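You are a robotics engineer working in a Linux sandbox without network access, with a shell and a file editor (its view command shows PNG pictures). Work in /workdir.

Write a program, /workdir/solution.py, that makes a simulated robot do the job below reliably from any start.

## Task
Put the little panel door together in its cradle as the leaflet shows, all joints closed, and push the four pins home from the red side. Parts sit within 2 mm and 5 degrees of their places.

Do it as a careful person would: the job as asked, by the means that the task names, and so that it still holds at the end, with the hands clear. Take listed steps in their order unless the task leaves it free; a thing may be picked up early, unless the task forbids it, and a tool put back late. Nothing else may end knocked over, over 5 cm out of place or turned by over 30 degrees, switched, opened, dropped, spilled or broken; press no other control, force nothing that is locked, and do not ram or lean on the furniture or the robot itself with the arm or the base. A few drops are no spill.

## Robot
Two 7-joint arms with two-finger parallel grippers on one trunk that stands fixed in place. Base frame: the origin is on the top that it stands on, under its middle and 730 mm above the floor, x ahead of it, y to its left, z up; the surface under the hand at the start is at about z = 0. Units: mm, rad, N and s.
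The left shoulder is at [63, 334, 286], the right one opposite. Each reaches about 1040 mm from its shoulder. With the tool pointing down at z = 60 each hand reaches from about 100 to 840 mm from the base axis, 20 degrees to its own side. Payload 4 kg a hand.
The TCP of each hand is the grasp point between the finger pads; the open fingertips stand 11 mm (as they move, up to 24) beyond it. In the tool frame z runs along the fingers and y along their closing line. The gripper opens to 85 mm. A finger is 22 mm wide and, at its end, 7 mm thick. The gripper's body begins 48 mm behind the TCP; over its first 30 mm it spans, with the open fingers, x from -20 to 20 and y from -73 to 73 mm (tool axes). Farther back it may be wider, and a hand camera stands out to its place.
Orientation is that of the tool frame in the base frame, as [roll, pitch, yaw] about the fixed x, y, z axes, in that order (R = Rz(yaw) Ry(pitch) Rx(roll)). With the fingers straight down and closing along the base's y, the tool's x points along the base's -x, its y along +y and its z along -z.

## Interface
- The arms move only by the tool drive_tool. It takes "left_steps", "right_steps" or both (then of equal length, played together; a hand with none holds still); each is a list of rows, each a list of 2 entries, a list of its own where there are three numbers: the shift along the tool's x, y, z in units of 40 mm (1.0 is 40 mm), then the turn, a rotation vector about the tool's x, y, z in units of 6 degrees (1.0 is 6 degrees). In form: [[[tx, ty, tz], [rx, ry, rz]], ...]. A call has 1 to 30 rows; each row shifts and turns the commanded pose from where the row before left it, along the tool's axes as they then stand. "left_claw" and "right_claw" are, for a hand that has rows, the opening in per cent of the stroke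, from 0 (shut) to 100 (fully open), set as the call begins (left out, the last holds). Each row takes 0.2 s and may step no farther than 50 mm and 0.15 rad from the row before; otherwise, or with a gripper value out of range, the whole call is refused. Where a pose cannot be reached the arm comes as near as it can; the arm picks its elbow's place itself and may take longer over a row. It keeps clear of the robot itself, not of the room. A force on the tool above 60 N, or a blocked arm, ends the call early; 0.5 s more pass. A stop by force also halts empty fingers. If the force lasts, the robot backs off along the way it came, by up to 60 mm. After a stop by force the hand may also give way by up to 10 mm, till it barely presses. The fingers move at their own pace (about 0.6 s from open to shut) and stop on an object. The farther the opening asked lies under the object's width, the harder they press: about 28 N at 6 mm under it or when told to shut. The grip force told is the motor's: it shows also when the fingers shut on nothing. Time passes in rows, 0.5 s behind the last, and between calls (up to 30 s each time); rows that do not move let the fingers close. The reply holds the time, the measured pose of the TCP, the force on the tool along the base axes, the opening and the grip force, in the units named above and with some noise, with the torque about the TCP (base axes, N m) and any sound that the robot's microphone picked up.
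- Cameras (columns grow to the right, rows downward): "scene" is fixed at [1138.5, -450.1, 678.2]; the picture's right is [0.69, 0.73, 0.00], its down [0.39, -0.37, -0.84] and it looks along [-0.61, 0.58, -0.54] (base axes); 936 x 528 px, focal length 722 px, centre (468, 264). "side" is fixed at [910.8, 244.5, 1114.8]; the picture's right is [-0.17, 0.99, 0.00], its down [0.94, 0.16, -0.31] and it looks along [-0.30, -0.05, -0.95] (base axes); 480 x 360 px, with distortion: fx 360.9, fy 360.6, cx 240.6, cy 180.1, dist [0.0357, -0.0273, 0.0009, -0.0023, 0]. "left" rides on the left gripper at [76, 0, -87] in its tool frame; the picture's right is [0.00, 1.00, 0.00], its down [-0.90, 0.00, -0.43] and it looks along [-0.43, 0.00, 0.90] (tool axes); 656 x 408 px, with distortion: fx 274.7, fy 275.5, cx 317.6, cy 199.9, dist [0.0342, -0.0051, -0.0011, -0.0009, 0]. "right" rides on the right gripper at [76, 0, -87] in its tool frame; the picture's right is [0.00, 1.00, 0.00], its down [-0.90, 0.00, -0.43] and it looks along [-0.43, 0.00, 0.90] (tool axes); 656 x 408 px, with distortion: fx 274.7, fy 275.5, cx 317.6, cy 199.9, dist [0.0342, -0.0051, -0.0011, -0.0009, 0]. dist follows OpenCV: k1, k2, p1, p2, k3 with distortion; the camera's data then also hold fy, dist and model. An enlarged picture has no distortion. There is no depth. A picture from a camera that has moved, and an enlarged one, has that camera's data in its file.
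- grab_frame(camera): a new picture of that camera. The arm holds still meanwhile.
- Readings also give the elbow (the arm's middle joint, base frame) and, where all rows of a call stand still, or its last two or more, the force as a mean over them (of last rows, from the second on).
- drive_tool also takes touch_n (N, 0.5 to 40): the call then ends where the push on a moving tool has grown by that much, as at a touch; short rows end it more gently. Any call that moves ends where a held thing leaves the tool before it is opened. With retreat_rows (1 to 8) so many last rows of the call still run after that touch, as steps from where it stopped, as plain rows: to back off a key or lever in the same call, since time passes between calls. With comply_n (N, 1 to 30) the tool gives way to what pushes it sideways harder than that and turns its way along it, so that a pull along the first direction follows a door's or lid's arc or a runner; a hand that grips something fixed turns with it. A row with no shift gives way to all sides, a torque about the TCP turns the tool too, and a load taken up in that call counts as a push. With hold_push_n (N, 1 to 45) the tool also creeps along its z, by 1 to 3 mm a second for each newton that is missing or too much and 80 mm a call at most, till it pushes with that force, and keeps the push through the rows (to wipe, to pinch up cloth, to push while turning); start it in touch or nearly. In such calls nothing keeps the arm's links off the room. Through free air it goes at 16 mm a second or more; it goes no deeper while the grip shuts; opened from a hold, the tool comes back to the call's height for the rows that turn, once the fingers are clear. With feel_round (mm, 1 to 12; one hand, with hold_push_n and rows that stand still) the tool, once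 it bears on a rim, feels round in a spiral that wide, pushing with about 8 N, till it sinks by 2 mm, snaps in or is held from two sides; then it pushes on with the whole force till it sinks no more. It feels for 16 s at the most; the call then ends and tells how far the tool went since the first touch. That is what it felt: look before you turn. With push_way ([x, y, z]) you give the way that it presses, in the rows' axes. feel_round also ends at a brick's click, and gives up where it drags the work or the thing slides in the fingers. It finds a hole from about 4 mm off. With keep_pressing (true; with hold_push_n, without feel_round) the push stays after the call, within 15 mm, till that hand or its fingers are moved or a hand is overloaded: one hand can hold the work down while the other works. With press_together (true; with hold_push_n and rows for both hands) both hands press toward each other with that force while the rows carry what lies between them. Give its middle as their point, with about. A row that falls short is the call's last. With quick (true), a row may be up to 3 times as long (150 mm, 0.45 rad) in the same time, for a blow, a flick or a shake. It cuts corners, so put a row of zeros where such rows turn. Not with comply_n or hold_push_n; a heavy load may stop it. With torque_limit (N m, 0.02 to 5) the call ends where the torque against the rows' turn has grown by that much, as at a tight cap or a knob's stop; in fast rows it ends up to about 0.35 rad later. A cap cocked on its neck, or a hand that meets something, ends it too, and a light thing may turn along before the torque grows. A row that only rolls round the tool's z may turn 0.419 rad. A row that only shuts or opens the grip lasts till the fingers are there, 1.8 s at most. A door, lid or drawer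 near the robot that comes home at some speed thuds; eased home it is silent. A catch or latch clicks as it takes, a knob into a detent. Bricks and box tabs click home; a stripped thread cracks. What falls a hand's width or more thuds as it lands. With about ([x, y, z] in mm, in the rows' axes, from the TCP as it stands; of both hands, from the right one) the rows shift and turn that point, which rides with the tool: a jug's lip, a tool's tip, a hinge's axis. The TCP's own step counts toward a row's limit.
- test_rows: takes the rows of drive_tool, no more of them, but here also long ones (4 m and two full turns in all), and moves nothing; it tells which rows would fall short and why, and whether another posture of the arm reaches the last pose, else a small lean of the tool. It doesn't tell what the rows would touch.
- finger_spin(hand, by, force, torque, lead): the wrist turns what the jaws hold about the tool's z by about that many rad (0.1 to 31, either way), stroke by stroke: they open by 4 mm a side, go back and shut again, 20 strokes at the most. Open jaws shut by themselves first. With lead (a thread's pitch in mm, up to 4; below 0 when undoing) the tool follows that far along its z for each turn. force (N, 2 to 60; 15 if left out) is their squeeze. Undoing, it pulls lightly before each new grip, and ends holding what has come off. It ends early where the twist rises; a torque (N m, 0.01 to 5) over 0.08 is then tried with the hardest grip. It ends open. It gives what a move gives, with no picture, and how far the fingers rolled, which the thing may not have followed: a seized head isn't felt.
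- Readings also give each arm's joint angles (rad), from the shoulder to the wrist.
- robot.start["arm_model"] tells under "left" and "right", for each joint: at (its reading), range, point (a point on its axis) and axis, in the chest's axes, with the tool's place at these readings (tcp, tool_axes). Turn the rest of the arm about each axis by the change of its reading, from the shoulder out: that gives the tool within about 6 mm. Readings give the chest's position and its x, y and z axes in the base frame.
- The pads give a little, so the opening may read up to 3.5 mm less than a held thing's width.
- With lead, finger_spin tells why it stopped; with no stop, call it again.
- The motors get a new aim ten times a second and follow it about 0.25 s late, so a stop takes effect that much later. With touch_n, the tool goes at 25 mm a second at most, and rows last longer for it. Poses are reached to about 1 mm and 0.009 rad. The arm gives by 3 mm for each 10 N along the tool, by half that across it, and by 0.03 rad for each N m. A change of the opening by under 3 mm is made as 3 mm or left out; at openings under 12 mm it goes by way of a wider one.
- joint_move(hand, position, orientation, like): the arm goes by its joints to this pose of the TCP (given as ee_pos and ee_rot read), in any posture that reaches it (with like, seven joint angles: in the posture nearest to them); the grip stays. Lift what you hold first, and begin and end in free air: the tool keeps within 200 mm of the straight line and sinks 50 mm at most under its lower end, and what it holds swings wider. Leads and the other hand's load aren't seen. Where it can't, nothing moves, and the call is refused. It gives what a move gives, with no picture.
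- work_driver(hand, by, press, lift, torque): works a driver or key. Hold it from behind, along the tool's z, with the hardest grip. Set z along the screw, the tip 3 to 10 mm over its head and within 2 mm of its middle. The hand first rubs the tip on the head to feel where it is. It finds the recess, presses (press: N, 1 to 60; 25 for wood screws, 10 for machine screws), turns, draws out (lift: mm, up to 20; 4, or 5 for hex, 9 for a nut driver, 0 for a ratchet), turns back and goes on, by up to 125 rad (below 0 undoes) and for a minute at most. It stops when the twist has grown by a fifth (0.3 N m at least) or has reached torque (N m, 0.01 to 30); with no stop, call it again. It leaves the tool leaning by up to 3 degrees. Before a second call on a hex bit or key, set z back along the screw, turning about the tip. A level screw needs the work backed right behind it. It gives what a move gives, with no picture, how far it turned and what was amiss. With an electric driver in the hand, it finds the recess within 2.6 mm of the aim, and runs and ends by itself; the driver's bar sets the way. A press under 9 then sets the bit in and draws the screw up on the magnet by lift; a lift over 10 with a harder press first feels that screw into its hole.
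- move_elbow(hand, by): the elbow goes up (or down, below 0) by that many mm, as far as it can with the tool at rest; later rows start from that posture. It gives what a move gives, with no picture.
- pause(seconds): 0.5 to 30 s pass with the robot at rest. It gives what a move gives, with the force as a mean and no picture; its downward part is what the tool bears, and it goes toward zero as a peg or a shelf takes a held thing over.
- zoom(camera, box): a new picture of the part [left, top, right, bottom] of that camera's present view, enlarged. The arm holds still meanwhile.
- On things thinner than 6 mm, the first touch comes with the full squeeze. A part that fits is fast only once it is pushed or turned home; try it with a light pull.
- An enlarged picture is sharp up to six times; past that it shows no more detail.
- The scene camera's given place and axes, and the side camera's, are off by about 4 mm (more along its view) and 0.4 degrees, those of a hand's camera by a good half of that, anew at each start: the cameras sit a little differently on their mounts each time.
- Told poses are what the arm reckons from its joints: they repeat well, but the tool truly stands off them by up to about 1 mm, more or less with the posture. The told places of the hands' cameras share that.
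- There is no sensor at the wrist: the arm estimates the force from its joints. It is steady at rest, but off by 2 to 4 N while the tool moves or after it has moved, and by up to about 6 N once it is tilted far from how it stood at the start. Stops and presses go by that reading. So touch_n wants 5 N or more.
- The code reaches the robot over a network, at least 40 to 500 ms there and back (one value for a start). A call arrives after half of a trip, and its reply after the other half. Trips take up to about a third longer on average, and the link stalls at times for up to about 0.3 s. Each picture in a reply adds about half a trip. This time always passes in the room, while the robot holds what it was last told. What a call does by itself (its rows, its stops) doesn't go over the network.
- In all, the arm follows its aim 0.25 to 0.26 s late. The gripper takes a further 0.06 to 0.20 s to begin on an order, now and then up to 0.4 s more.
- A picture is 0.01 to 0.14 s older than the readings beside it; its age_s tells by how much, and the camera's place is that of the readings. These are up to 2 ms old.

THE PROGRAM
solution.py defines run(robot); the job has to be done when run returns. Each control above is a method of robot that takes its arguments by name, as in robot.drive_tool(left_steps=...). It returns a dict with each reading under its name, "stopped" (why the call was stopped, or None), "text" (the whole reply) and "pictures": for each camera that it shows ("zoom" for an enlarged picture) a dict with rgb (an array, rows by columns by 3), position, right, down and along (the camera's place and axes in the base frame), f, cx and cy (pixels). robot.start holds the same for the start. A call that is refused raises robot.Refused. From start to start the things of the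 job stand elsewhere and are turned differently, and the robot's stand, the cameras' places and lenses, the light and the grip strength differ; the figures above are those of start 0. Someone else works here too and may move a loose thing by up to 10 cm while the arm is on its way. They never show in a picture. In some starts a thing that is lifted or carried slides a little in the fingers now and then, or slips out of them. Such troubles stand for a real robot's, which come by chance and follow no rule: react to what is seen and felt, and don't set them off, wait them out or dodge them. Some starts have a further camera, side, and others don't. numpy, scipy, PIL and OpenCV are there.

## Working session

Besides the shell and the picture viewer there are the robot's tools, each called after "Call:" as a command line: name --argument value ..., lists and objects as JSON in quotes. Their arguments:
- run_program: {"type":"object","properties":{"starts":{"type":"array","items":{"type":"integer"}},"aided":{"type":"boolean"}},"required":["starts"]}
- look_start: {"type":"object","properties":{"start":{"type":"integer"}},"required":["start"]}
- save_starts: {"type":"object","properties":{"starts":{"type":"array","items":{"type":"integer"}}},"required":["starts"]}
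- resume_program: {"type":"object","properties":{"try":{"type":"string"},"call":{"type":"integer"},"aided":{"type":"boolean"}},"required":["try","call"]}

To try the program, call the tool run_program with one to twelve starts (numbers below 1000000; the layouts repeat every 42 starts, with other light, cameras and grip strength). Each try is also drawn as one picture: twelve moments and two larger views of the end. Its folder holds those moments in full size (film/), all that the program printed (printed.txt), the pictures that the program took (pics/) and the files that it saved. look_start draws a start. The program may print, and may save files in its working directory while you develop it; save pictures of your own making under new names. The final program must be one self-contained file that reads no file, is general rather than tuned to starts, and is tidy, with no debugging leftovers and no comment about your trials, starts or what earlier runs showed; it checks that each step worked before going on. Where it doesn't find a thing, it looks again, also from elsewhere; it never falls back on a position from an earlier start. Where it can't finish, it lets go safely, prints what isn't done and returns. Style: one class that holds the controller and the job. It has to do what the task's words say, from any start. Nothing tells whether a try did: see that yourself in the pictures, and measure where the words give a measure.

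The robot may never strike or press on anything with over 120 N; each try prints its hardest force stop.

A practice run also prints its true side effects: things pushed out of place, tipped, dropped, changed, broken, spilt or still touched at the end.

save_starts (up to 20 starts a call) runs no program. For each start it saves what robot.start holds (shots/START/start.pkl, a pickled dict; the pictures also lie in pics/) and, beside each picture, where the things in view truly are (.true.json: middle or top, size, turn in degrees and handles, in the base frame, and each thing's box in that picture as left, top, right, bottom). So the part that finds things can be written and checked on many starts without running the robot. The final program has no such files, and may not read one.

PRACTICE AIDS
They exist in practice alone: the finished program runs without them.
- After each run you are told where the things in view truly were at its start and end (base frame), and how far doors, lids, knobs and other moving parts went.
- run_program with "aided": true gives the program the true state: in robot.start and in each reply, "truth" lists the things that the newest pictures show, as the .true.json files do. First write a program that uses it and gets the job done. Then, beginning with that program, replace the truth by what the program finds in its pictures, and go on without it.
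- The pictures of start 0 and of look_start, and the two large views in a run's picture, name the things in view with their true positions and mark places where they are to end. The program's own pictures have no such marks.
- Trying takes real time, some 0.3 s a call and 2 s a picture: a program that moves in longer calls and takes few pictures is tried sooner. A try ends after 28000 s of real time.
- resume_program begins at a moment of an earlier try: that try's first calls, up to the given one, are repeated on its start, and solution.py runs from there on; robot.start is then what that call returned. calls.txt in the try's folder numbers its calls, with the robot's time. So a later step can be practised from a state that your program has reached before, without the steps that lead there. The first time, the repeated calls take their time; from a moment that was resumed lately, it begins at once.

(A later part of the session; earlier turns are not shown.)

```bash
cd /workdir && cat dev/d_find.py
```

```text
# ---------------------------------------------------------------- finding things

@cached
def colour_maps(view):
    """For each colour, how well each pixel agrees with it, from -1 to 1."""
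    light, warm, yellow = np.moveaxis(tones(view, 1.0), -1, 0)
    agree, table = np.zeros((7,) + light.shape, np.float32), np.percentile(warm, 60)
    agree[OAK] = np.minimum((yellow - 0.13) / 0.06, (warm - 0.3) / 0.1)
    agree[OAK] = np.where(view.rgb[..., 1] > 215, np.maximum(agree[OAK], (yellow - 0.02) / 0.06), agree[OAK])
    agree[BEECH] = np.minimum((yellow - 0.02) / 0.08, (warm - 0.2) / 0.15)
    agree[GREY] = (table - 0.2 - warm) / 0.1
    agree[PAPER] = np.minimum((table - 0.08 - warm) / 0.1, (light - np.median(light) + 0.3) / 0.2)
    agree[RED] = np.minimum((-0.2 - yellow) / 0.08, (-0.25 * warm - yellow) / 0.08)
    agree[WALNUT] = np.minimum((0.05 - yellow) / 0.06, (warm - 0.2) / 0.15)
    return np.tanh(agree)


@cached
def edge_maps(view, blur):
    """For each of twelve directions, how much nearer each pixel is to such an edge than those round it."""
    image = tones(view, 0.8) * np.float32([1, 0.7, 0.7])
    gx, gy = cv2.Sobel(image, -1, 1, 0) / 4, cv2.Sobel(image, -1, 0, 1) / 4
    xx, xy, yy = (gx * gx).sum(-1), (gx * gy).sum(-1), (gy * gy).sum(-1)
    angle, strength = 0.5 * np.arctan2(2 * xy, xx - yy), np.sqrt(np.hypot(2 * xy, xx - yy))
    ridge = cv2.Canny(*(np.int16(1000 * strength * f(angle)) for f in (np.cos, np.sin)), 30, 50, L2gradient=True) > 0
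    sure = ridge * strength ** 2 / (strength ** 2 + 0.09 ** 2)
    maps = []
    for k in range(12):
        edges = np.float32(sure * np.exp(-(wrap(2 * angle - k * np.pi / 6) / 0.5) ** 2))
        near = np.minimum(cv2.GaussianBlur(edges, (0, 0), blur) * 2.5 * blur, 1)
        maps.append(np.float16(near - cv2.blur(near, (31, 31))))
    return np.array(maps)


def on_edges(view, uv, run, blur=1.5):
    direction = np.rint(np.arctan2(run[..., 1], run[..., 0]) * 12 / np.pi + 6).astype(int) % 12
    return edge_maps(view, blur)[(direction, *pixels(view, uv))] * in_frame(view, uv)


@cached
def segments(view):
    """The straight edges of a view, as the pixels at their ends, the longest first."""
    image, detector = tones(view, 0.5), cv2.createLineSegmentDetector(quant=1.5)
    found = [detector.detect(np.uint8(np.clip(128 + (image - np.median(image, (0, 1))) @ mix, 0, 255)))[0]
             for mix in ((80, 0, 0), (0, 110, 110))]
    ends = np.concatenate([np.zeros((0, 1, 4))] + [f for f in found if f is not None]).reshape(-1, 2, 2)
    length = np.linalg.norm(ends[:, 1] - ends[:, 0], axis=1)
    return ends[np.argsort(-length)[:(length > 16).sum()]]


def segments_beside(view, colour, most):
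    """The longest straight edges that have this colour on one side."""
    ends = segments(view)
    run = ends[:, 1] - ends[:, 0]
    along = ends[:, :1] + np.linspace(0.1, 0.9, 7)[:, None] * run[:, None]
    side = 3 * unit(run)[:, None, ::-1] * (-1, 1)
    agree = [colour_maps(view)[colour][pixels(view, along + s * side)].mean(1) for s in (-1, 1)]
    return ends[np.maximum(*agree) > -0.05][:most]


def rough_scores(form, poses, views, count=70, blur=1.5):
    """How well the pictures bear out a thing of this shape at each pose, whatever may hide it."""
    rng = np.random.default_rng(0)
    odds = form.span * form.convex
    k = rng.choice(len(odds), min(count, np.count_nonzero(odds)), replace=False, p=odds / odds.sum())
    s = slice(0, count // 2)
    score, poses = np.zeros(len(poses)), poses.astype(np.float32)
    for view, first in product(views, range(0, len(poses), 4000)):
        M = inverse(view.T) @ poses[first:first + 4000]
        eye = inverse(M)[:, :3, 3]

        def pixel(points):
            p = apply(M, points)
            return view.f * p[..., :2] / np.maximum(p[..., 2:], 1) + view.centre

        def facing(normals, points):
            return eye @ normals.T > (normals * points).sum(1)

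        uv, spots = pixel(form.points[k]), pixel(form.spots[s])
        shown = facing(form.normals[k, 0], form.points[k]) | facing(form.normals[k, 1], form.points[k])
        edges = shown * on_edges(view, uv, pixel(form.points[k] + form.along[k]) - uv, blur)
        agree = colour_maps(view)[(form.spot_colours[s], *pixels(view, spots))] * in_frame(view, spots)
        score[first:first + 4000] += edges.mean(1) + 0.4 * (agree * facing(form.spot_normals[s], form.spots[s])).mean(1)
    return score / len(views)


def colour_support(part, views, screens):
    """How well the part's faces have their colours in the pictures, from -1 to 1."""
    form, agree = part.shape, [np.zeros(1)]
    for view in views:
        toward = unit(apply(inverse(part.T), view.T[:3, 3]) - form.spots)
        keep = in_sight(view, part, form.spots, screens, (toward * form.spot_normals).sum(1) > 0.25)
        uv = project(view, apply(part.T, form.spots[keep]))[0]
        agree.append(colour_maps(view)[(form.spot_colours[keep], *pixels(view, uv))])
    return np.concatenate(agree).mean()


def distinct(form, poses, scores, most, gap):
    """The best poses that lie at least gap mm from each better one."""
    poses = poses[np.argsort(-scores)[:3000]]
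    tips = form.boxes[:, :3, 3].mean(0) + np.diag(np.abs(form.corners).max(0))
    marks = np.stack([apply(poses @ same, tips) for same in form.same], 1)
    left, chosen = np.arange(len(poses)), []
    while len(left) and len(chosen) < most:
        chosen.append(left[0])
        left = left[np.linalg.norm(marks[left] - marks[left[0], 0], axis=-1).max(-1).min(-1) > gap]
    return poses[chosen]


STANDING = (3, 3, 0.4), (0.1, 0.1, 1.2)
LANDMARK_EDGES = {"cradle": (RED, [((0, -45, 40), X, 130), ((0, -65, 40), X, 130)]),
                  "leaflet": (PAPER, [((0, -96, 1), X, 210), ((0, 55, 263), X, 210)])}
LANDMARK_EDGES["rail board"] = LANDMARK_EDGES["stile board"] = (
    GREY, [((s * 125, 0, 9), Y, 155) for s in (-1, 1)] + [((0, s * 155, 9), X, 125) for s in (-1, 1)])


def find_standing(kind, views, known):
    """A thing that stands on the table: its best pose with one of its level edges on an edge in a picture."""
    colour, edges = LANDMARK_EDGES[kind]
    poses = [np.zeros((0, 4, 4))]
    for view, (middle, way, half) in product(views, edges):
        look = rays(view, segments_beside(view, colour, 60))
        ends = view.T[:3, 3] + look * (middle[2] - view.T[2, 3]) / np.minimum(look[..., 2:], -1e-3)
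        for a, b in ends:
            slack = half - np.linalg.norm(b - a) / 2
            if -10 < slack < 0.7 * half and np.linalg.norm(a) < 1300:
                yaw = np.arctan2(*(b - a)[1::-1]) - np.arctan2(way[1], way[0]) + np.array([[0], [np.pi]])
                R, shift = axis_turn(Z, yaw), np.arange(-slack - 10, slack + 11, 8)[:, None]
                poses.append(pose(R, (a + b) / 2 + shift * unit(b - a) - R @ middle).reshape(-1, 4, 4))
    poses, form, screens = np.concatenate(poses), SHAPES[kind], boxes_of(known)
    best = Record(score=-np.inf)
    poses = distinct(form, poses, rough_scores(form, poses, views, 90, 2.5), 10, 25)
    for T in [*poses, *poses[:3] @ pose(turn(np.pi * Z))]:
        found = thing(kind, T)
        fit([found], views, screens, freedom((8, 8, 0.4), (0.1, 0.1, 2)), (4, 3, 2))
        share, amount = edge_support([found], views, screens, 2.5)
        found.share, found.amount, found.colour = share, amount, colour_support(found, views, screens)
        found.score = (share - 0.4 + 0.3 * found.colour) * np.sqrt(amount)
        if found.score > best.score and clearance(boxes_of([found]), screens) > -6:
            best = found
    return best


def lines_in_space(views, centre, radius, screens, most):
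    """Straight edges of oak things round centre, matched between views, as the points at their ends."""
    looks = [rays(view, segments_beside(view, OAK, 140)) for view in views]
    lines = [np.zeros((0, 2, 3))]
    for (one, a), (other, b) in combinations(zip(views, looks), 2):
        eye, base = one.T[:3, 3], other.T[:3, 3] - one.T[:3, 3]
        normals, own = unit(np.cross(b[:, 0], b[:, 1])), unit(np.cross(a[:, 0], a[:, 1]))
        i, j = np.nonzero(np.abs(own @ normals.T) < np.cos(7 * DEG))
        rate = np.einsum("nkc,nc->nk", a[i], normals[j])
        ends = eye + a[i] * ((normals[j] @ base)[:, None] / np.where(np.abs(rate) < 1e-6, 1e-6, rate))[..., None]
        run = b[j, 1] - b[j, 0]
        at = np.einsum("nkc,nc->nk", unit(ends - eye - base) - b[j, :1], run) / (run ** 2).sum(1)[:, None]
        overlap = np.minimum(at.max(1), 1) - np.maximum(at.min(1), 0)
        length = np.linalg.norm(ends[:, 1] - ends[:, 0], axis=1)
        lines.append(ends[(overlap > 0.6 * np.minimum(np.ptp(at, axis=1), 1)) & (length > 28) & (length < 285)
                          & (ends[..., 2].min(1) > -4) & (ends[..., 2].max(1) < 260)
                          & (np.linalg.norm(ends.mean(1) - centre, axis=1) < radius)])
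    lines = np.concatenate(lines)
    points = lines[:, :1] + np.linspace(0.05, 0.95, 9)[:, None] * (lines[:, 1:] - lines[:, :1])
    taken = inside(box_planes(grown(screens, 2.0)), points.reshape(-1, 3)).reshape(-1, 9).mean(1)
    lines, points = lines[taken < 0.6], points[taken < 0.6]
    length, score = np.linalg.norm(lines[:, 1] - lines[:, 0], axis=1), np.zeros(len(lines))
    for view in views:
        uv = project(view, points)[0]
        score += np.maximum(on_edges(view, uv, uv[:, -1:] - uv[:, :1], 1.0).mean(1), 0) ** 2
    left, chosen = np.argsort(-score * np.minimum(length, 110) ** 0.3), []
    while len(left) and len(chosen) < most:
        a, b = lines[left[0]]
        chosen.append(left[0])
        left = left[np.linalg.norm(np.cross(lines[left] - a, unit(b - a)), axis=-1).max(1) > 3.5]
    return lines[chosen]


def poses_on_lines(kind, lines, views):
    """Poses of a rail or stile that put one of its long edges on one of the lines."""
    form, half = SHAPES[kind], 135 if kind == "stile" else RAIL_BODY
    lying = pose(frame(X, Y)) if kind == "stile" else pose()
    slack = half - np.linalg.norm(lines[:, 1] - lines[:, 0], axis=1) / 2
    lines, slack = lines[slack > -8], np.maximum(slack[slack > -8], 0) + 3
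    way = unit(lines[:, 1] - lines[:, 0])
    rolls = pose(axis_turn(Z, np.arange(24) * 15 * DEG))
    corners = np.concatenate([rolls @ pose(p=(18, side, 0)) @ inverse(lying) for side in (-9, 9)])
    poses = pose(frame(way, Z + 1e-3 * X), lines.mean(1))[:, None] @ corners
    score = rough_scores(form, poses.reshape(-1, 4, 4), views, 40).reshape(len(lines), -1)
    poses = np.take_along_axis(poses, np.argsort(-score)[:, :4, None, None], 1)
    poses = np.concatenate([np.zeros((0, 4, 4, 4))] + [shifted(T, np.arange(-s, s, 4)[:, None, None] * w)
                                                      for T, s, w in zip(poses, slack, way)]).reshape(-1, 4, 4)
    return poses[apply(poses, form.corners)[..., 2].min(1) > -7]


def variants(part):
    """What the part might also be, as far as its outer size tells."""
    if part.kind == "stile":
        return [thing("stile", part.T @ pose(turn(angle * X))) for angle in (0, np.pi)]
    if part.kind.endswith("rail"):
        return [thing("centre rail", part.T)] + [thing("end rail", part.T @ pose(turn(a * Z))) for a in (0, np.pi)]
    return [thing(part.kind, part.T)]


def judge(part, views, screens, within=1.2):
    """Scores a part that has been fitted: the edges that it explains, less those that it lacks."""
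    part.share, part.amount = edge_support([part], views, screens, within)
    part.colour = colour_support(part, views, screens)
    part.score = (part.share - 0.42 + 0.25 * min(part.colour - 0.4, 0.1)) * part.amount
    return part.score


def loose(part, shift, reach):
    """The freedom to shift by that much and to turn till the part's far points have moved by reach."""
    size = np.abs(part.shape.corners).max(0)
    return freedom(shift, np.minimum(reach / DEG / np.hypot(size[[1, 2, 0]], size[[2, 0, 1]]), 8), part.T[:3, :3])


def best_variant(part, views, screens):
    """Makes the part its likeliest variant, and notes by how much that beats the next."""
    options = variants(part)
    for option in options:
        fit([option], views, screens, loose(option, 1.5, 1.5), (1.5, 1.0))
        judge(option, views, screens)
    options.sort(key=lambda option: -option.score)
    vars(part).update(vars(options[0]), lead=options[0].score - options[1].score if options[1:] else np.inf)


def tone_step(part, view, screens, inner, outer, normal):
    """How much the inner points of a face differ in tone from the outer ones beside them, and how well that shows.

    inner is (n, 3), outer is (n, k, 3), both in the part's frame.
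    """
    points = np.concatenate([inner[:, None], outer], 1)
    flat = points.reshape(-1, 3)
    shown = np.zeros(len(flat), bool)
    shown[in_sight(view, part, flat + 0.3 * normal, screens, ~shown)] = True
    shown = shown.reshape(len(inner), -1).all(1)
    facing = unit(apply(inverse(part.T), view.T[:3, 3]) - inner.mean(0)) @ normal
    if facing < 0.2 or shown.mean() < 0.25:
        return 0.0, 0.0
    uv, depth = project(view, apply(part.T, points[shown].reshape(-1, 3)))
    tone = tones(view, 0.6)[pixels(view, uv)].reshape(shown.sum(), -1, 3)
    step = np.linalg.norm(np.median(tone[:, 1:] - tone[:, :1], axis=0), axis=-1).min()
    return step, np.clip(6 * facing * view.f / depth.mean() - 2, 0, 5) / 5 * min(2 * shown.mean(), 1)


def rail_signs(part, views, screens):
    """Evidence for holes in the rail's tenons, for a groove toward its +x and for one toward its -x."""
    signs, raw = np.zeros(3), []
    along = np.linspace(-52, 52, 27)[:, None] * Z
    for view, side in product(views, (1, -1)):
        middle = 18 * side * X + along + np.linspace(-1.5, 1.5, 3)[np.arange(27) % 3, None] * Y
        step, sure = tone_step(part, view, screens, middle, (18 * side * X + along)[:, None] + (5.6 * Y, -5.6 * Y), side * X)
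        signs[1 + (side < 0)] += sure * np.clip((step - 0.13) / 0.07, -1, 1)
        if sure: raw.append((1 + (side < 0), round(step, 2), round(sure, 1)))
        for end in (1, -1):
            hole = np.array((0, 2.8 * side, 71 * end))
            step, sure = tone_step(part, view, screens, circle(hole, 1.6, Y, 8),
                                   circle(0 * Y, 0.5, Y, 8)[:, None] + hole + (7 * X, -7 * X), side * Y)
            signs[0] += 0.5 * sure * np.clip((step - 0.2) / 0.1, -1, 1)
            if sure: raw.append((0, round(step, 2), round(sure, 1)))
    part.raw = sorted(raw)
    return 2 * np.tanh(signs / 2)


def name_rail(part, views, screens):
    """Makes the rail an end rail, groove toward its +x, or the centre rail; notes how clear that is."""
    odds = np.array([(-1, 1, 1), (1, 1, -1), (1, -1, 1)]) @ rail_signs(part, views, screens) / 2
    vars(part).update(vars(variants(part)[odds.argmax()]), lead=np.diff(np.sort(odds))[-1])


def find_bars(kind, count, views, known, centre, radius):
    """Up to count rails or stiles, lying any way, that are not among the known things."""
    found, form = [], SHAPES[kind]
    for _ in range(count + 1):
        screens = np.concatenate([ROOM[:1], boxes_of(known + found)])
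        poses = poses_on_lines(kind, lines_in_space(views, centre, radius, screens[1:], 70), views)
        poses = poses[clearance(placed(poses, form.boxes), screens, 1) > -7]
        tried = [thing(kind, T) for T in distinct(form, poses, rough_scores(form, poses, views), 16, 12)]
        for part in tried:
            fit([part], views, screens, loose(part, 3, 3), (2, 1.3))
            judge(part, views, screens)
        before = len(found)
        for part in sorted(tried, key=lambda part: -part.score):
            screens = np.concatenate([ROOM[:1], boxes_of(known + found)])
            if len(found) == count or part.share < 0.42 or clearance(boxes_of([part]), screens) < -6:
                continue
            for shift in (5, 2):
                fit([part], views, screens, loose(part, shift, shift), (2, 1.3))
                best_variant(part, views, screens)
            if (part.share > (0.55 if len(found) == before else 0.68) and part.share + 0.4 * part.colour > 0.72
                    and part.amount > 50 and clearance(boxes_of([part]), screens) > -3.5):
                found.append(part)
        if len(found) in (before, count):
            break
    return found


@cached
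def red_spots(view):
    """The middles and areas, in pixels, of the view's red patches."""
    light, warm, yellow = np.moveaxis(tones(view, 1.0), -1, 0)
    red = (warm - yellow) / 2
    mask = np.uint8((yellow < np.median(yellow) - 0.25) & (red > 0.4) & (yellow < -0.4 * red))
    _, _, stats, middles = cv2.connectedComponentsWithStats(cv2.morphologyEx(mask, cv2.MORPH_OPEN, np.ones((3, 3))))
    return middles[1:], stats[1:, cv2.CC_STAT_AREA]


def find_pins(count, views, known):
    """Up to count pins, lying or standing, that are not among the known things."""
    form, heads = SHAPES["pin"], [np.zeros((0, 3))]
    for view, height in product(views, (7.5, 16.5, 38, 47)):
        middles, areas = red_spots(view)
        look = rays(view, middles)
        far = (height - view.T[2, 3]) / np.minimum(look[:, 2], -1e-3)
        size = areas * (far / view.f) ** 2 * np.abs(look @ view.T[:3, 2]) ** 3
        heads.append((view.T[:3, 3] + look * far[:, None])[(size > 70) & (size < 1100) & (far < 800)])
    heads, found = np.concatenate(heads), []
    fixed = np.concatenate([ROOM[1:], boxes_of(known)])
    heads = heads[~inside(box_planes(grown(fixed, 2)), heads)]
    votes = np.zeros(len(heads))
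    for view in views:
        uv = project(view, heads)[0]
        votes += (colour_maps(view)[RED][pixels(view, uv)] + 0.5) * in_frame(view, uv)
    heads = heads[np.argsort(-votes)[:min(60, (votes > 0.5).sum())]]
    yaw = np.arange(24) * 15 * DEG
    turns = np.concatenate([frame(turn(yaw[:, None] * Z) @ (np.cos(tip) * X + np.sin(tip) * Z), Z) for tip in (0, 0.3)]
                           + [[np.eye(3), turn(np.pi * X)]])
    poses = (pose(turns, heads[:, None]) @ pose(p=(0, 0, -12))).reshape(-1, 4, 4)
    for _ in range(count + 2):
        screens = np.concatenate([ROOM[:1], boxes_of(known + found)])
        poses = poses[clearance(placed(poses, form.boxes), screens, 1) > -5]
        if len(found) == count or not len(poses):
            break
        scores = rough_scores(form, poses, views, 60)
        near = np.linalg.norm(apply(poses, [12 * Z])[:, 0] - apply(poses[scores.argmax()], 12 * Z), axis=1) < 14
        tried = []
        for i in np.nonzero(near)[0][np.argsort(-scores[near])]:
            if len(tried) < 5 and all(poses[i, :3, 2] @ other.T[:3, 2] < 0.9 for other in tried):
                tried.append(thing("pin", poses[i]))
        for part, shift in product(tried, (3, 1.5)):
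            fit([part], views, screens, loose(part, shift, shift), (2, 1.3))
            judge(part, views, screens)
        best, poses = max(tried, key=lambda part: part.score), poses[~near]
        if best.share > 0.45 and best.colour > 0.1 and clearance(boxes_of([best]), screens) > -3.5:
            found.append(best)
    return found
```

```bash
cd /workdir && cat dev/d_grasp.py dev/e_motion.py
```

```text
# ---------------------------------------------------------------- grasps and places

def grasps_on(closing, width, along, face, tips, enough, toll=0.0):
    """Grasps that close along an axis on a pair of faces, as rows of (pose, width, cost).

    face and tips give the faces' extent and the fingertips' places, along and across; enough is the
    area of pad on the face that makes a full grip.
    """
    axes = np.array([along, np.cross(closing, along)])
    pad = np.array(list(product(np.arange(0.5, 38), np.arange(-10.5, 11))))
    low, high = np.array([span(face[0]), span(face[1])]).T
    for angle, tip in product(np.arange(24) * 15 * DEG, product(*tips)):
        c, s = np.cos(angle), np.sin(angle)
        touch = tip - pad @ np.array([(c, s), (-s, c)])
        touch = touch[((touch > low) & (touch < high)).all(1)]
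        if len(touch) > 0.4 * enough:
            way = (c, s) @ axes
            cost = toll + 4 * max(1 - len(touch) / enough, 0) + abs(touch[:, 0].mean() - (low + high)[0] / 2) / 40
            for sign in (1, -1):
                yield pose(frame(way, sign * closing), tip @ axes - fingertip(width) * way), width, cost


def grasp_table(kind, *sets):
    """The grasps that leave the palm clear of the part, without those that its symmetry repeats."""
    form, rows, seen = SHAPES[kind], [], set()
    for G, width, cost in (row for rows_of_set in sets for row in rows_of_set):
        key = min(tuple(np.round(S @ G + 1e-3, 1).ravel() + 0.0) for S in form.same[::len(form.same) // 12 * 6 or 1])
        if key not in seen:
            seen.add(key)
            rows.append((G, width, cost))
    G, width, cost = map(np.array, zip(*rows))
    free = clearance(placed(G, HAND_BODY), form.boxes) > 3
    return Record(G=G[free], width=width[free], cost=cost[free])


def rail_grasps(kind):
    places = (-45, -30, -15, 0, 15, 30, 45)
    return grasp_table(kind, grasps_on(X, 36, Z, (RAIL_BODY, 9), (places, (-6, -3, 0, 3, 6)), 270),
                       grasps_on(Y, 18, Z, (RAIL_BODY, 18), (places, (-12, -5, 5, 12)), 400))


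GRASPS = {
    "stile": grasp_table("stile", grasps_on(Y, 18, X, (135, 18), ((-60, -25, 0, 25, 60), (-8, -2, 2, 5, 8, -5)), 400),
                         grasps_on(Z, 36, X, (135, 9), ((-60, 0, 60), (-6, -2, 2, 6)), 300)),
    "end rail": rail_grasps("end rail"), "centre rail": rail_grasps("centre rail"),
    "panel": grasp_table("panel", grasps_on(Y, 13.8, X, (24.6, 43.6), ((-10, 0, 10), (-28, -18, 0, 18, 28)), 480)),
    "pin": grasp_table("pin", grasps_on(Y, 15, Z, ((PIN_NECK, PIN_END), 1),
                                        ((2, 6, 10, 14, 18), (-10, -5, -3, -1, 1, 3, 5, 10)), 40),
                       grasps_on(Z, 52, X, (2, 2), ((-5, 0, 5), (-5, 0, 5)), 16, toll=2))}


def slot(name, kind, p, R=None, out=Z, depth=24.0):
    """A part's place in the cradle's frame; it is entered from depth mm away toward out."""
    return Record(name=name, kind=kind, T=pose(R, p), out=out, depth=depth, part=None)


def job_steps():
    """The leaflet's steps, each with the places that it fills."""
    sides = ((-1, "first"), (1, "second"))
    return [[slot("bottom stile", "stile", (0, 0, 58))],
            [slot("centre rail", "centre rail", (0, 0, 135))]
            + [slot(f"{name} end rail", "end rail", (s * MORTISE_PITCH, 0, 135), turn(np.pi * (s > 0) * Z))
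               for s, name in sides],
            [slot(f"{name} panel", "panel", (s * MORTISE_PITCH / 2, 0, 134.8), depth=126) for s, name in sides],
            [slot("top stile", "stile", (0, 0, 212), turn(np.pi * X))],
            [slot(f"{name} {level} pin", "pin", (s * MORTISE_PITCH, -9 + PIN_NECK, z), frame(-Y, Z), -Y)
             for level, z in (("lower", 64), ("upper", 206)) for s, name in sides]]


# ---------------------------------------------------------------- the controller and the job

BACK = 100.0    # how far behind a grasp the open hand starts and ends
HOVER = 30.0    # how far short of its way in a carried part arrives


class Stuck(Exception):
    """The job cannot go on."""


class DoorJob:
    SWIVELS = np.array([0, 0.25, -0.25, 0.5, -0.5, 0.8, -0.8])

    def __init__(self, robot):
        self.robot = robot
        self.reading = start = robot.start
        chest = pose(np.array(start["chest axes"]).T, start["chest position"])
        self.arms = {hand: arm_from_model(start["arm_model"][hand], chest) for hand in HANDS}
        self.lens = {hand: start["pictures"][hand] for hand in HANDS}
        self.mount = {hand: inverse(self.tool(hand)) @ camera_pose(self.lens[hand]) for hand in HANDS}
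        self.mount_fix = {hand: pose() for hand in HANDS}
        self.held = {hand: None for hand in HANDS}
        self.things, self.cradle, self.boards = [], None, ()
        self.steps = job_steps()
        self.unseen = np.array([box(3000, 3000, (0, 262))])

    # ------------------------------------------------------------ readings

    def tool(self, hand):
        return pose(Rotation.from_euler("xyz", self.reading[hand + "_ee_rot"]).as_matrix(),
                    self.reading[hand + "_ee_pos"])

    def joints(self, hand):
        return np.array(self.reading[hand + "_joint angles"])

    def opening(self, hand):
        return float(np.clip(self.reading[hand + "_opening"], 0, 85))

    def force(self, hand):
        return np.array(self.reading[hand + "_ft_force"])

    def note(self, reading):
        """Takes in a reply and moves what the hands hold along with them."""
        self.reading = reading
        for hand, hold in self.held.items():
            if hold:
                hold.part.T = trued(self.tool(hand) @ hold.in_tool)
        return reading

    # ------------------------------------------------------------ moving

    def drive(self, hand, poses, opening=None, start=None, **options):
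        """Drives through the poses, one row each; tells whether all rows ran."""
        poses = [self.tool(hand) if start is None else start, *poses]
        steps = [inverse(A) @ B for A, B in zip(poses, poses[1:])]
        rows = [[list(step[:3, 3] / 40), list(turn_of(step[:3, :3]) / (6 * DEG))] for step in steps]
        if opening is not None:
            options[hand + "_claw"] = float(np.clip(opening / 0.85, 0, 100))
        for first in range(0, len(rows), 30):
            if self.note(self.robot.drive_tool(**{hand + "_steps": rows[first:first + 30]}, **options))["stopped"]:
                return False
        return True

    def move(self, hand, T, speed=30.0, **options):
        """Moves straight to T, easing in and out, by at most speed mm a row."""
        start = self.tool(hand)
        distance, angle = apart(start, T)
        rows = int(np.ceil(1.4 * max(distance / speed, angle / (speed * 0.004), 0.5)))
        share = np.arange(1, rows + 1) / rows
        return self.drive(hand, between(start, T, share - np.sin(2 * np.pi * share) * 0.06), **options)

    def set_opening(self, hand, opening):
        self.drive(hand, [self.tool(hand)], opening)

    def obstacles(self, hand, leave_out=(), passing=True):
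        """The boxes that this hand has to keep clear of."""
        other = HANDS[hand == "left"]
        skip = [*leave_out, *([self.held[hand].part] if self.held[hand] else [])]
        boxes = [ROOM, self.screens(*skip)]
        if passing:
            boxes += [self.unseen, grown(placed(self.tool(other), self.load_boxes(other)), 4),
                      grown(link_boxes(self.arms[other], self.joints(other)), 15)]
        return np.concatenate(boxes)

    def load_boxes(self, hand):
        """The hand with what it holds, in the tool's frame."""
        hold = self.held[hand]
        return np.concatenate([hand_boxes(self.opening(hand))]
                              + ([placed(hold.in_tool, hold.part.shape.boxes)] if hold else []))

    def reach(self, hand, stations, fixed, near=None):
        """For runs of tool poses (n, stations, 4, 4), the best posture at the first and its cost."""
        arm = self.arms[hand]
        q, room = postures(arm, stations[:, :, None], self.SWIVELS)
        room = np.where(np.abs(q - q[:, :1]).max((1, 3)) < 1.3, room.min(1), -1)
        cost = np.where(room > 0.1, 6 * np.maximum(0.4 - room, 0) + 0.8 * self.SWIVELS ** 2, np.inf)
        if near is not None:
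            cost += 0.25 * np.abs(q[:, 0] - near).max(-1)
        i, j = np.nonzero(np.isfinite(cost))
        if len(i):
            gap = clearance(link_boxes(arm, q[i, :, j]), fixed, 40).min(-1)
            cost[i, j] += np.where(gap > 5, (40 - gap) / 40, np.inf)
        best = cost.argmin(1)
        each = np.arange(len(best))
        return q[each, 0, best], cost[each, best]

    def route(self, hand, goal):
        """Postures to pass on a free way to the goal posture, or None."""
        arm, fixed, load = self.arms[hand], self.obstacles(hand), self.load_boxes(hand)

        def gaps(q):
            return np.minimum(clearance(placed(forward(arm, q)[0], load), fixed),
                              clearance(link_boxes(arm, q), fixed))

        def free(a, b):
            q = np.linspace(a, b, 3 + int(np.abs(b - a) @ (45, 45, 35, 35, 25, 25, 8)))
            gap, T = gaps(q), forward(arm, q)[0]
            way = np.r_[0, np.cumsum(np.linalg.norm(np.diff(apply(T, 100 * np.eye(3)), axis=0), axis=-1).max(-1))]
            wanted = np.minimum(gap[0] + 0.05 * way, gap[-1] + 0.05 * (way[-1] - way)) - 2
            return (gap >= np.minimum(wanted, 18)).all()

        def raised(q):
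            T = forward(arm, q)[0]
            options = [track(arm, q, shifted(T, rise * Z)) for rise in (70, 160)]
            options += [q - (0, lift, 0, 0, 0, 0, 0) for lift in (0.25, 0.55)]
            options += [np.r_[q[0], 0.1, 0, 1.3, 0, 1.6, q[6]]]
            return [o for o in options if (np.abs(o - q)[:6] < 2.5).all() and (o > arm.limits[:, 0] + 0.05).all()
                    and (o < arm.limits[:, 1] - 0.05).all() and gaps(o) > 18]

        start = self.joints(hand)
        if free(start, goal):
            return [goal]
        firsts = [[]] + [[q] for q in raised(start) if free(start, q)]
        lasts = [[]] + [[q] for q in raised(goal) if free(q, goal)]
        ways = sorted(((a, b) for a, b in product(firsts, lasts) if a or b),
                      key=lambda w: (np.abs(np.diff([start, *w[0], *w[1], goal], axis=0)).max(1) + 0.3).sum())
        return next((a + b + [goal] for a, b in ways if free((a or [start])[0], (b or [goal])[0])), None)

    def swing(self, hand, goal):
        """Turns the joints to the goal posture, in legs that each keep near a straight line."""
        arm, start = self.arms[hand], self.joints(hand)
        T = forward(arm, np.linspace(start, goal, 15))[0]
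        way = T[:, :3, 3]
        if (np.linalg.norm(way - np.linspace(way[0], way[-1], 15), axis=1).max() > 130
                or way[:, 2].min() < way[[0, -1], 2].min() - 35):
            return self.swing(hand, (start + goal) / 2) and self.swing(hand, goal)
        try:
            self.note(self.robot.joint_move(hand=hand, position=list(way[-1]), like=list(goal),
                                            orientation=list(Rotation.from_matrix(T[-1, :3, :3]).as_euler("xyz"))))
        except self.robot.Refused:
            return False
        return not self.reading["stopped"]

    def travel(self, hand, T, q):
        """Brings the tool to T in about the posture q; tells whether it got there."""
        way = self.route(hand, track(self.arms[hand], q, T))
        return way is not None and all(self.swing(hand, goal) for goal in way)

    def travel_to_any(self, hand, poses, penalty=0.0):
        """Travels to whichever of the poses is free and easiest to reach."""
        fixed = self.obstacles(hand)
        q, cost = self.reach(hand, poses[:, None], fixed, self.joints(hand))
        cost += penalty + np.where(clearance(placed(poses, self.load_boxes(hand)), fixed) > 20, 0, np.inf)
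        return any(self.travel(hand, poses[i], q[i]) for i in np.argsort(cost)[:4] if np.isfinite(cost[i]))

    def park(self, hand):
        side = 1 if hand == "left" else -1
        poses = pose(pointing_down(np.arange(12) * 30 * DEG), (300, side * 640, 400))
        return self.tool(hand)[1, 3] * side > 600 and self.tool(hand)[2, 3] > 380 or self.travel_to_any(hand, poses)

    # ------------------------------------------------------------ looking

    def shoot(self, hand, centre=None, radius=None):
        """A picture from the hand's camera, enlarged round the ball that is given."""
        lens = self.lens[hand]
        size = np.array(lens["rgb"].shape[1::-1], float)
        half, middle = size / 2, size / 2
        if centre is not None:
            p = apply(inverse(self.tool(hand) @ self.mount[hand]), centre)
            depth = max(p[2], 30)
            half = half * np.clip(lens["f"] * radius / depth / half[1], 1 / 6, 1)
            middle = np.clip(lens["f"] * p[:2] / depth + (lens["cx"], lens["cy"]), half, size - half)
        picture = self.robot.zoom(camera=hand, box=list(np.r_[middle - half, middle + half]))["pictures"]["zoom"]
        return view_of(picture, hand, self.mount_fix[hand], placed(self.tool(hand), finger_boxes(self.opening(hand))))

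    def look(self, hand, centre, radius, distance, toward=Z):
        """Takes the camera to about that distance from centre, that way, for a picture; None if it can't."""
        poses, penalty = [], []
        for lean, scale in product((1, 0.6), (1, 0.85, 1.2)):
            way = unit(Z + lean * (unit(toward) - Z))
            eye = centre + way * distance * scale
            for pitch, side in ((12, 0), (0, 0), (25, 0), (12, 18), (12, -18)):
                yaw = np.arange(18) * 20 * DEG
                R = frame(-way, pointing_down(yaw)[..., 1]) @ turn((side * DEG, pitch * DEG, 0))
                poses.append(pose(R, eye - R @ self.mount[hand][:3, 3]))
                penalty.append(np.full(18, 3 * (1 - lean) + 3 * abs(scale - 1) + 0.02 * (abs(pitch - 12) + abs(side))))
        if self.travel_to_any(hand, np.concatenate(poses), np.concatenate(penalty)):
            return self.shoot(hand, centre, radius)
        return None
```

```bash
cd /workdir && cat dev/f_survey.py dev/g_job.py dev/y_debug.py dev/z_run.py
```

```text
    def looks_round(self, hand, centre, radius, distance, lean, headings):
        """Pictures of a place from these compass headings, each leaning that many degrees off the vertical."""
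        ways = [turn(h * DEG * Z) @ (np.sin(lean * DEG), 0, np.cos(lean * DEG)) for h in headings]
        return [view for view in (self.look(hand, centre, radius, distance, way) for way in ways) if view]

    def screens(self, *leave_out):
        return boxes_of([t for t in self.things if not among(t, leave_out)])

    def nearer_hand(self, point):
        return min(HANDS, key=lambda hand: np.linalg.norm(point - self.arms[hand].shoulder))

    def use(self, hand):
        """Gets the other hand out of this one's way."""
        self.park(HANDS[hand == "left"])

    # ------------------------------------------------------------ the survey

    def find_landmarks(self):
        """Finds the cradle, the two boards and the leaflet in wide pictures."""
        rounds = [("left", (560, 480), (540, 180), (380, 250)), ("right", (520, -110), (290, -170)),
                  ("left", (700, 300), (450, 650), (450, 0)), ("right", (450, 60), (600, -300), (200, -350))]
        found, views = {}, {hand: [] for hand in HANDS}
        for number, (hand, *spots) in enumerate(rounds):
            self.use(hand)
            views[hand] += [v for v in (self.look(hand, np.r_[spot, 0], 900, 500) for spot in spots) if v]
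            for kind in LANDMARK_EDGES:
                if kind not in found and (number or kind != "stile board"):
                    best = find_standing(kind, views[hand], list(found.values()))
                    log(kind, hand, vars(best).get("share"), best.score)
                    if best.score > (4.5 if kind == "leaflet" else 6) and best.share > 0.52:
                        found[kind] = best
            if len(found) == len(LANDMARK_EDGES):
                return found
        raise Stuck("cannot find the " + " or the ".join(set(LANDMARK_EDGES) - set(found)))

    def align_camera(self, hand, mark):
        """Finds how the camera truly sits on the hand, from pictures of a landmark at three rolls of the wrist."""
        poses = pose(pointing_down(np.arange(12) * 30 * DEG), mark.T[:3, 3] + 270 * Z)
        rolls, views = postures(self.arms[hand], poses, 0)[0][:, 6], []
        for roll in np.array([2.3, 0.2, -1.9]) * np.sign(self.joints(hand)[6]):
            if self.travel_to_any(hand, poses, 3 * np.abs(rolls - roll)):
                views.append(self.shoot(hand, mark.T[:3, 3] + 30 * Z, 170))
        if len(views) < 3:
            views += self.looks_round(hand, mark.T[:3, 3] + 30 * Z, 170, 330, 25, (90, 180, 270))
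        options = [thing(mark.kind, mark.T @ pose(turn(angle * Z))) for angle in (0, np.pi)]
        for option in options:
            option.fix = calibrate(option, views, self.screens(mark))
            for view in views:
                view.T = view.told @ option.fix
            option.share = edge_support([option], views, self.screens(mark))[0]
        best = max(options, key=lambda option: option.share)
        log("calibrated", hand, [o.share for o in options], best.fix[:3, 3])
        mark.T, self.mount_fix[hand] = best.T, best.fix
        for view in views:
            view.T = view.told @ best.fix
        return views

    def inspect_rail(self, hand, rail):
        """Looks at a rail's sides till it is clear which rail it is and where its groove lies."""
        sides = [s * rail.T[:3, k] for k in (0, 1) for s in (1, -1)]
        sides = sorted((n for n in sides if abs(n[2]) < 0.75), key=lambda n: n @ (rail.T[:3, 3] - self.arms[hand].shoulder))
        views = []
        for side, rise, slant in [(n, 1.1, 0) for n in sides] + [(n, 1.4, s) for s in (0.8, -0.8) for n in sides]:
            view = self.look(hand, rail.T[:3, 3], 100, 230, unit(side * (1, 1, 0)) + rise * Z + slant * rail.T[:3, 2] * (1, 1, 0))
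            if view:
                views.append(view)
                fit([rail], views, self.screens(rail), loose(rail, 1.5, 1.5))
                name_rail(rail, views, self.screens(rail))
                log("rail", rail.kind, rail.T[:3, 3], rail.lead, rail.raw)
                if rail.lead > 1.2 and len(views) > 1:
                    break
        keep("inspect", (views, rail.kind, rail.T, self.screens(rail)))

    def search(self, hand, board, wanted, views):
        """Looks round a board, and then further afield, till the wanted parts are found; wanted maps kinds to counts."""
        middle = board.T[:3, 3] + 15 * Z
        spots = [middle + 150 * turn(angle * DEG * Z) @ unit(middle * (1, 1, 0)) for angle in (0, 90, 180, 270)]
        for more in [[], spots[:1], spots[1:]]:
            for spot in more:
                views += self.looks_round(hand, spot, 190, 330, 25, (30, 150, 270))
            for kind, count in wanted.items():
                lack = count - sum(t.kind.endswith(kind) for t in self.things)
                if lack and kind == "pin":
                    self.things += find_pins(lack, views[-12:], self.things)
                elif lack:
                    self.things += find_bars("end rail" if kind == "rail" else kind, lack, views[-9:], self.things, middle, 450)
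            if all(sum(t.kind.endswith(kind) for t in self.things) == count for kind, count in wanted.items()):
                return True
        return False

    def survey(self):
        """Finds everything that the job needs."""
        for hand in HANDS:
            self.move(hand, shifted(self.tool(hand), max(0, 340 - self.tool(hand)[2, 3]) * Z))
        marks = self.find_landmarks()
        self.things, self.cradle = list(marks.values()), marks["cradle"]
        self.boards = board, rail_board = marks["stile board"], marks["rail board"]
        self.unseen = np.array([box(3000, 3000, (0, 175))])

        self.use("right")
        self.align_camera("right", board)
        views = self.looks_round("right", board.T[:3, 3] + 15 * Z, 270, 420, 22, range(0, 360, 72))
        self.search("right", board, {"stile": 2, "pin": 4}, views)

        self.use("left")
        self.align_camera("left", self.cradle)
        views = self.looks_round("left", rail_board.T[:3, 3] + 15 * Z, 260, 400, 24, range(0, 360, 60))
        fit([rail_board], views, self.screens(rail_board), freedom(*STANDING))
        for at in PANEL_STANDS:
            panel = thing("panel", rail_board.T @ pose(p=at + 78.5 * Z))
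            fit([panel], views, self.screens(), freedom(1, (2, 1, 1), panel.T[:3, :3]))
            judge(panel, views, self.screens())
            log("panel", panel.share)
            if panel.share > 0.35:
                self.things.append(panel)
        self.search("left", rail_board, {"rail": 3}, views)
        keep("rails", views)
        self.unseen = np.array([box(3000, 3000, (0, 45))])
        for rail in [t for t in self.things if t.kind.endswith("rail")]:
            self.inspect_rail("left", rail)

    # ------------------------------------------------------------ planning

    def access(self, hand, part, T, out, wanted=None):
        """For each grasp of the part at T, the best tool pose to take it there or leave it there, and its cost.

        The part comes or goes along the vector out; the open hand comes or goes along its own axis.
        """
        table, same = GRASPS[part.kind], np.array(part.shape.same)
        fixed = self.obstacles(hand, [part], False)
        poses = (T @ same)[None] @ table.G[:, None]
        cost, gap = np.full(poses.shape[:2], np.inf), np.zeros(poses.shape[:2])
        posture = np.zeros(poses.shape[:2] + (7,))
        possible = (poses[..., 2, 2] < 0.1) & (poses[..., 2, 3] - 300 * poses[..., 2, 2] > 50)
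        possible &= True if wanted is None else wanted[:, None]
        for width in np.unique(table.width):
            i, j = np.nonzero(possible & (table.width == width)[:, None])
            room = np.full(len(i), 12.0)
            for opening, back, share, slack in ((width + 7, 0, 0, 0), (width, 0, 0, 0), (width + 7, 30, 0, 1),
                                                (width + 7, 65, 0, 2), (width + 7, BACK, 0, 12), (width, 0, 0.3, 0),
                                                (width, 0, 0.65, 1), (width, 0, 1, 2)):
                if len(i):
                    tool = shifted(poses[i, j] @ pose(p=-back * Z), share * out)
                    room = np.minimum(room, clearance(placed(tool, hand_boxes(opening)), fixed, 12 + slack) - slack)
                    i, j, room = i[room > 0.8], j[room > 0.8], room[room > 0.8]
            if len(i):
                at = poses[i, j]
                posture[i, j], cost[i, j] = self.reach(hand, np.stack([at, at @ pose(p=-BACK * Z), shifted(at, out)], 1), fixed)
                cost[i, j] += 4 * np.exp((0.8 - room) / 1.5) + 0.1 * (12 - room)
                gap[i, j] = room
        each, best = np.arange(len(cost)), cost.argmin(1)
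        return Record(cost=cost[each, best], tool=poses[each, best], q=posture[each, best], gap=gap[each, best])

    def way_out(self, part):
        """The vector along which the part lifts clear of what lies round it, or None."""
        fixed = self.screens(part)
        upright = max((s * part.T[:3, k] for k in range(3) for s in (1, -1)), key=lambda axis: axis[2])
        ways = [upright if part.kind == "panel" else Z] + [unit(Z + lean * turn(k * np.pi / 4 * Z) @ X)
                                                           for lean in (0.3, 0.8) for k in range(8)]
        here, rise = clearance(boxes_of([part]), fixed), np.arange(4, 200, 6.0)
        for way in ways:
            gaps = clearance(placed(shifted(part.T, rise[:, None] * way), part.shape.boxes), fixed)
            clear = np.nonzero((gaps > 15) & (rise > 50))[0]
            end = clear[0] if len(clear) else len(rise) - 1
            if gaps[:end + 1].min() > min(here, 0) - 1.0:
                return rise[end] * way
        return None

    def home(self, place):
        return self.cradle.T @ place.T

    def plans_for(self, part, places):
        """The best way for each hand to take the part straight to each of the places."""
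        out, table = self.way_out(part), GRASPS[part.kind]
        for hand in HANDS if out is not None else ():
            take = self.access(hand, part, part.T, out)
            for place in places if np.isfinite(take.cost).any() else ():
                put = self.access(hand, part, self.home(place), self.cradle.T[:3, :3] @ place.out * (place.depth + HOVER),
                                  np.isfinite(take.cost))
                cost = table.cost + take.cost + put.cost + self.blindness(hand, place, put.tool)
                k = cost.argmin()
                if np.isfinite(cost[k]):
                    yield Record(cost=cost[k], hand=hand, part=part, place=place, out=out, width=table.width[k],
                                 take=take.tool[k], take_q=take.q[k], put=put.tool[k], put_q=put.q[k],
                                 terms=(table.cost[k], take.cost[k], put.cost[k], take.gap[k], put.gap[k]))

    def blindness(self, hand, place, tools):
        """The cost of tool poses from which the camera cannot see the part's leading end go in."""
        if place.kind in ("stile", "panel"):
            return 1.5 * (1 + tools[:, 2, 2])
        tip = apply(self.home(place), (0, 0, -RAIL_END if place.kind.endswith("rail") else -PIN_END))
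        p = apply(inverse(tools @ self.mount[hand]), [tip])[:, 0]
        return np.clip((np.abs(np.arctan2(p[:, 1], p[:, 2]) + 5 * DEG) - 22 * DEG) / (10 * DEG), 0, 3)

    # ------------------------------------------------------------ taking and fitting

    def settle(self, hand, T, speed=20.0):
        """Moves to T and then takes out what the joints' friction has left over."""
        arrived = self.move(hand, T, speed)
        for _ in range(2):
            distance, angle = apart(self.tool(hand), T)
            if arrived and (distance > 0.3 or angle > 0.003):
                self.drive(hand, [between(self.tool(hand), T, 0.8)])
        return arrived and apart(self.tool(hand), T)[0] < 2

    def take(self, plan):
        """Grasps the part and lifts it clear; tells whether it is in the hand."""
        hand, part = plan.hand, plan.part
        grasp = inverse(part.T) @ plan.take
        self.use(hand)
        if not self.travel(hand, plan.take @ pose(p=-BACK * Z), plan.take_q):
            return False
        self.set_opening(hand, min(85, plan.width + 45))
        views = [self.shoot(hand, part.T[:3, 3], part.shape.radius + 25)]
        before = part.T
        fit([part], views, self.screens(part), loose(part, 2, 1.5))
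        judge(part, views, self.screens(part))
        log("hover", part.kind, step_to(before, part.T), part.share, part.amount)
        keep("hover", (views, part.kind, before, self.screens(part)))
        T = part.T @ grasp
        fixed = self.obstacles(hand, [part], False)
        openings = plan.width + np.arange(7, 24, 2)
        gaps = np.array([clearance(placed(T @ pose(p=-np.arange(0, 70, 15)[:, None] * Z), hand_boxes(o)), fixed).min()
                         for o in openings])
        opening = openings[gaps >= min(gaps[0] - 0.3, 3)].max()
        self.set_opening(hand, opening)
        self.settle(hand, T @ pose(p=-35 * Z))
        arrived = self.move(hand, T, 6, touch_n=12)
        log("at grasp", arrived, step_to(T, self.tool(hand)), self.force(hand), opening)
        self.drive(hand, [self.tool(hand)] * 3, plan.width - 9)
        log("closed", self.opening(hand), self.reading[hand + "_finger_force"], self.force(hand))
        self.held[hand] = Record(part=part, in_tool=inverse(self.tool(hand)) @ self.tool(hand) @ inverse(grasp), width=self.opening(hand))
        self.move(hand, shifted(self.tool(hand), plan.out), 12)
        log("lifted", self.opening(hand), self.force(hand))
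        return True

    def door(self):
        return [self.cradle] + [place.part for step in self.steps for place in step if place.part]

    def sight(self, hand, place):
        """Measures the held part and the door in one picture."""
        hold, door = self.held[hand], self.door()
        part = hold.part
        view = self.shoot(hand, part.T[:3, 3], part.shape.radius + 30)
        before, was = part.T, self.cradle.T
        keep("sight", (view, part.kind, part.T, [(t.kind, t.T) for t in door], self.tool(hand)))
        fit([part], [view], self.screens(part), freedom((1.5, 0.4, 1.5), (0.4, 1.5, 0.4), self.tool(hand)[:3, :3]))
        hold.in_tool = inverse(self.tool(hand)) @ part.T
        fit(door, [view], self.screens(*door), freedom((1.2, 1.2, 0.6), (0.1, 0.1, 0.25)))
        log("sight", step_to(before, part.T), edge_support([part], [view], self.screens(part)), step_to(was, self.cradle.T),
            edge_support(door, [view], self.screens(*door)))
        picture("sight", view, self.things)

    def tool_for(self, hand, place, short):
        """The tool's pose that holds the part that far short of its place."""
        hold, home = self.held[hand], self.home(place)
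        if hold.part.kind == "pin":
            axis = hold.part.T[:3, 2]
            home = pose(turn(np.cross(axis, home[:3, 2])) @ hold.part.T[:3, :3], home[:3, 3])
        else:
            home = min((home @ S for S in hold.part.shape.same), key=lambda T: apart(T, hold.part.T)[1])
        return shifted(home, self.cradle.T[:3, :3] @ place.out * short) @ inverse(hold.in_tool)

    def put(self, plan):
        hand, part, place = plan.hand, plan.part, plan.place
        out = self.cradle.T[:3, :3] @ place.out
        if not self.travel(hand, shifted(plan.put, out * (place.depth + HOVER)), plan.put_q):
            log("no route")
            return False
        self.settle(hand, self.tool_for(hand, place, place.depth + 12))
        self.sight(hand, place)
        self.settle(hand, self.tool_for(hand, place, place.depth + 3))
        self.sight(hand, place)
        self.settle(hand, self.tool_for(hand, place, place.depth + 3))
        home, base = self.tool_for(hand, place, 0), self.force(hand)
        R = self.cradle.T[:3, :3]
        for k in range(int(place.depth / 3) + 14):
            step = 3 if (self.tool(hand) - home)[:3, 3] @ out < 30 or k < 6 else 15
            self.drive(hand, [shifted(self.tool(hand), -out * step / 2), shifted(self.tool(hand), -out * step)])
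            log("  in", (self.tool(hand) - home)[:3, 3] @ R, (self.force(hand) - base) @ R, self.reading.get("sound", ""))
            if (self.force(hand) - base) @ out > 16:
                break
        spy(self, place.name)
        self.drive(hand, [shifted(self.tool(hand), out * 4)])
        self.set_opening(hand, plan.width + 9)
        self.held[hand] = None
        part.T, place.part = min((self.home(place) @ S for S in part.shape.same), key=lambda T: apart(T, part.T)[1]), part
        self.move(hand, self.tool(hand) @ pose(p=-BACK * Z), 20)
        return True

    def fill(self, step):
        while places := [place for place in step if not place.part]:
            parts = [t for t in self.things if not among(t, self.door())]
            plans = [plan for part in parts if any(p.kind == part.kind for p in places)
                     for plan in self.plans_for(part, [p for p in places if p.kind == part.kind])]
            if not plans:
                raise Stuck("no way for " + places[0].name)
            plan = min(plans, key=lambda plan: plan.cost)
            log("PLAN", plan.place.name, plan.hand, plan.cost, plan.terms, plan.take[:3, 2], plan.put[:3, 2], self.reading["time"])
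            if not (self.take(plan) and self.put(plan)):
                raise Stuck("failed " + plan.place.name)
            checkpoint(self, plan.place.name)


import pickle as _pk, os as _os, time as _tm
np.set_printoptions(precision=2, suppress=True, linewidth=200, legacy="1.25")
_KEPT, _CALLS, _N = {}, [0], [0]
def _fmt(a):
    if isinstance(a, (float, np.floating)): return "%.2f" % a
    if isinstance(a, (list, tuple)): return "(" + " ".join(map(_fmt, a)) + ")"
    if isinstance(a, np.ndarray) and a.shape == (6,): return _fmt(a[:3]) + _fmt(a[3:] / DEG)
    if isinstance(a, np.ndarray) and a.ndim == 1: return "[" + " ".join("%.1f" % v for v in a) + "]"
    return str(a)
def log(*a):
    with open("log.txt", "a") as f: f.write("%d " % _CALLS[0] + " ".join(map(_fmt, a)) + "\n")
def _strip(x):
    if isinstance(x, Record) and hasattr(x, "rgb"): return Record(**{**vars(x), "cache": {}})
    if isinstance(x, (list, tuple)): return type(x)(map(_strip, x))
    return x
def keep(key, x):
    _N[0] += 1
    _pk.dump(_strip(x), open("%s_%03d.pkl" % (key, _CALLS[0]), "wb"))
def picture(tag, v, things):
    im = v.rgb.copy()
    for t in things:
        line = outline(v, t, boxes_of([o for o in things if o is not t]))
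        for u in line.uv: cv2.circle(im, tuple(np.round(u * 8).astype(int)), 7, (0, 255, 255) if t.kind in GRASPS else (60, 60, 255), -1, cv2.LINE_AA, 3)
    cv2.imwrite("o_%03d_%s.jpg" % (_CALLS[0], tag), im[..., ::-1])
def spy(job, tag, centre=None, radius=170):
    p = job.scene; C = camera_pose(p)
    c = apply(inverse(C), apply(job.cradle.T, (0, 0, 130)) if centre is None else centre)
    m = p["f"] * c[:2] / c[2] + (p["cx"], p["cy"]); h = p["f"] * radius / c[2] * np.array((1.5, 1))
    size = np.array(p["rgb"].shape[1::-1]); h = np.minimum(h, size / 2); m = np.clip(m, h, size - h)
    cv2.imwrite("s_%03d_%s.jpg" % (_CALLS[0], tag.replace(" ", "_")), job.robot.zoom(camera="scene", box=list(np.r_[m - h, m + h]))["pictures"]["zoom"]["rgb"][..., ::-1])
def checkpoint(job, name):
    log("CHECKPOINT", name, job.reading["time"])
    _pk.dump({k: _strip(v) for k, v in vars(job).items() if k not in ("robot", "reading")}, open("ck_%d.pkl" % _CALLS[0], "wb"))
class _Counted:
    def __init__(s, robot): s._r = robot; s.start = robot.start; s.Refused = robot.Refused
    def __getattr__(s, n):
        f = getattr(s._r, n)
        def call(**k):
            _CALLS[0] += 1
            try: r = f(**k)
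            except s.Refused as e:
                log("REFUSED", n, e); raise
            if r.get("stopped") and "touch_n" not in k: log("STOPPED", n, r["stopped"])
            return r
        return call
def make_job(robot):
    robot = _Counted(robot)
    if robot.start["time"] > 0:
        path = open("/workdir/resume.txt").read().strip()
        job = DoorJob.__new__(DoorJob); vars(job).update(_pk.load(open(path, "rb"))); job.robot = robot; job.reading = robot.start
        _CALLS[0] = int(path.split("_")[-1][:-4])
        for t in job.things: t.shape = SHAPES[t.kind]
        return job, True
    job = DoorJob(robot); job.scene = robot.start["pictures"]["scene"]
    return job, False
def run(robot):
    job, resumed = make_job(robot)
    if not resumed:
        job.survey(); checkpoint(job, "survey")
    for step in job.steps[:4]: job.fill(step)
```

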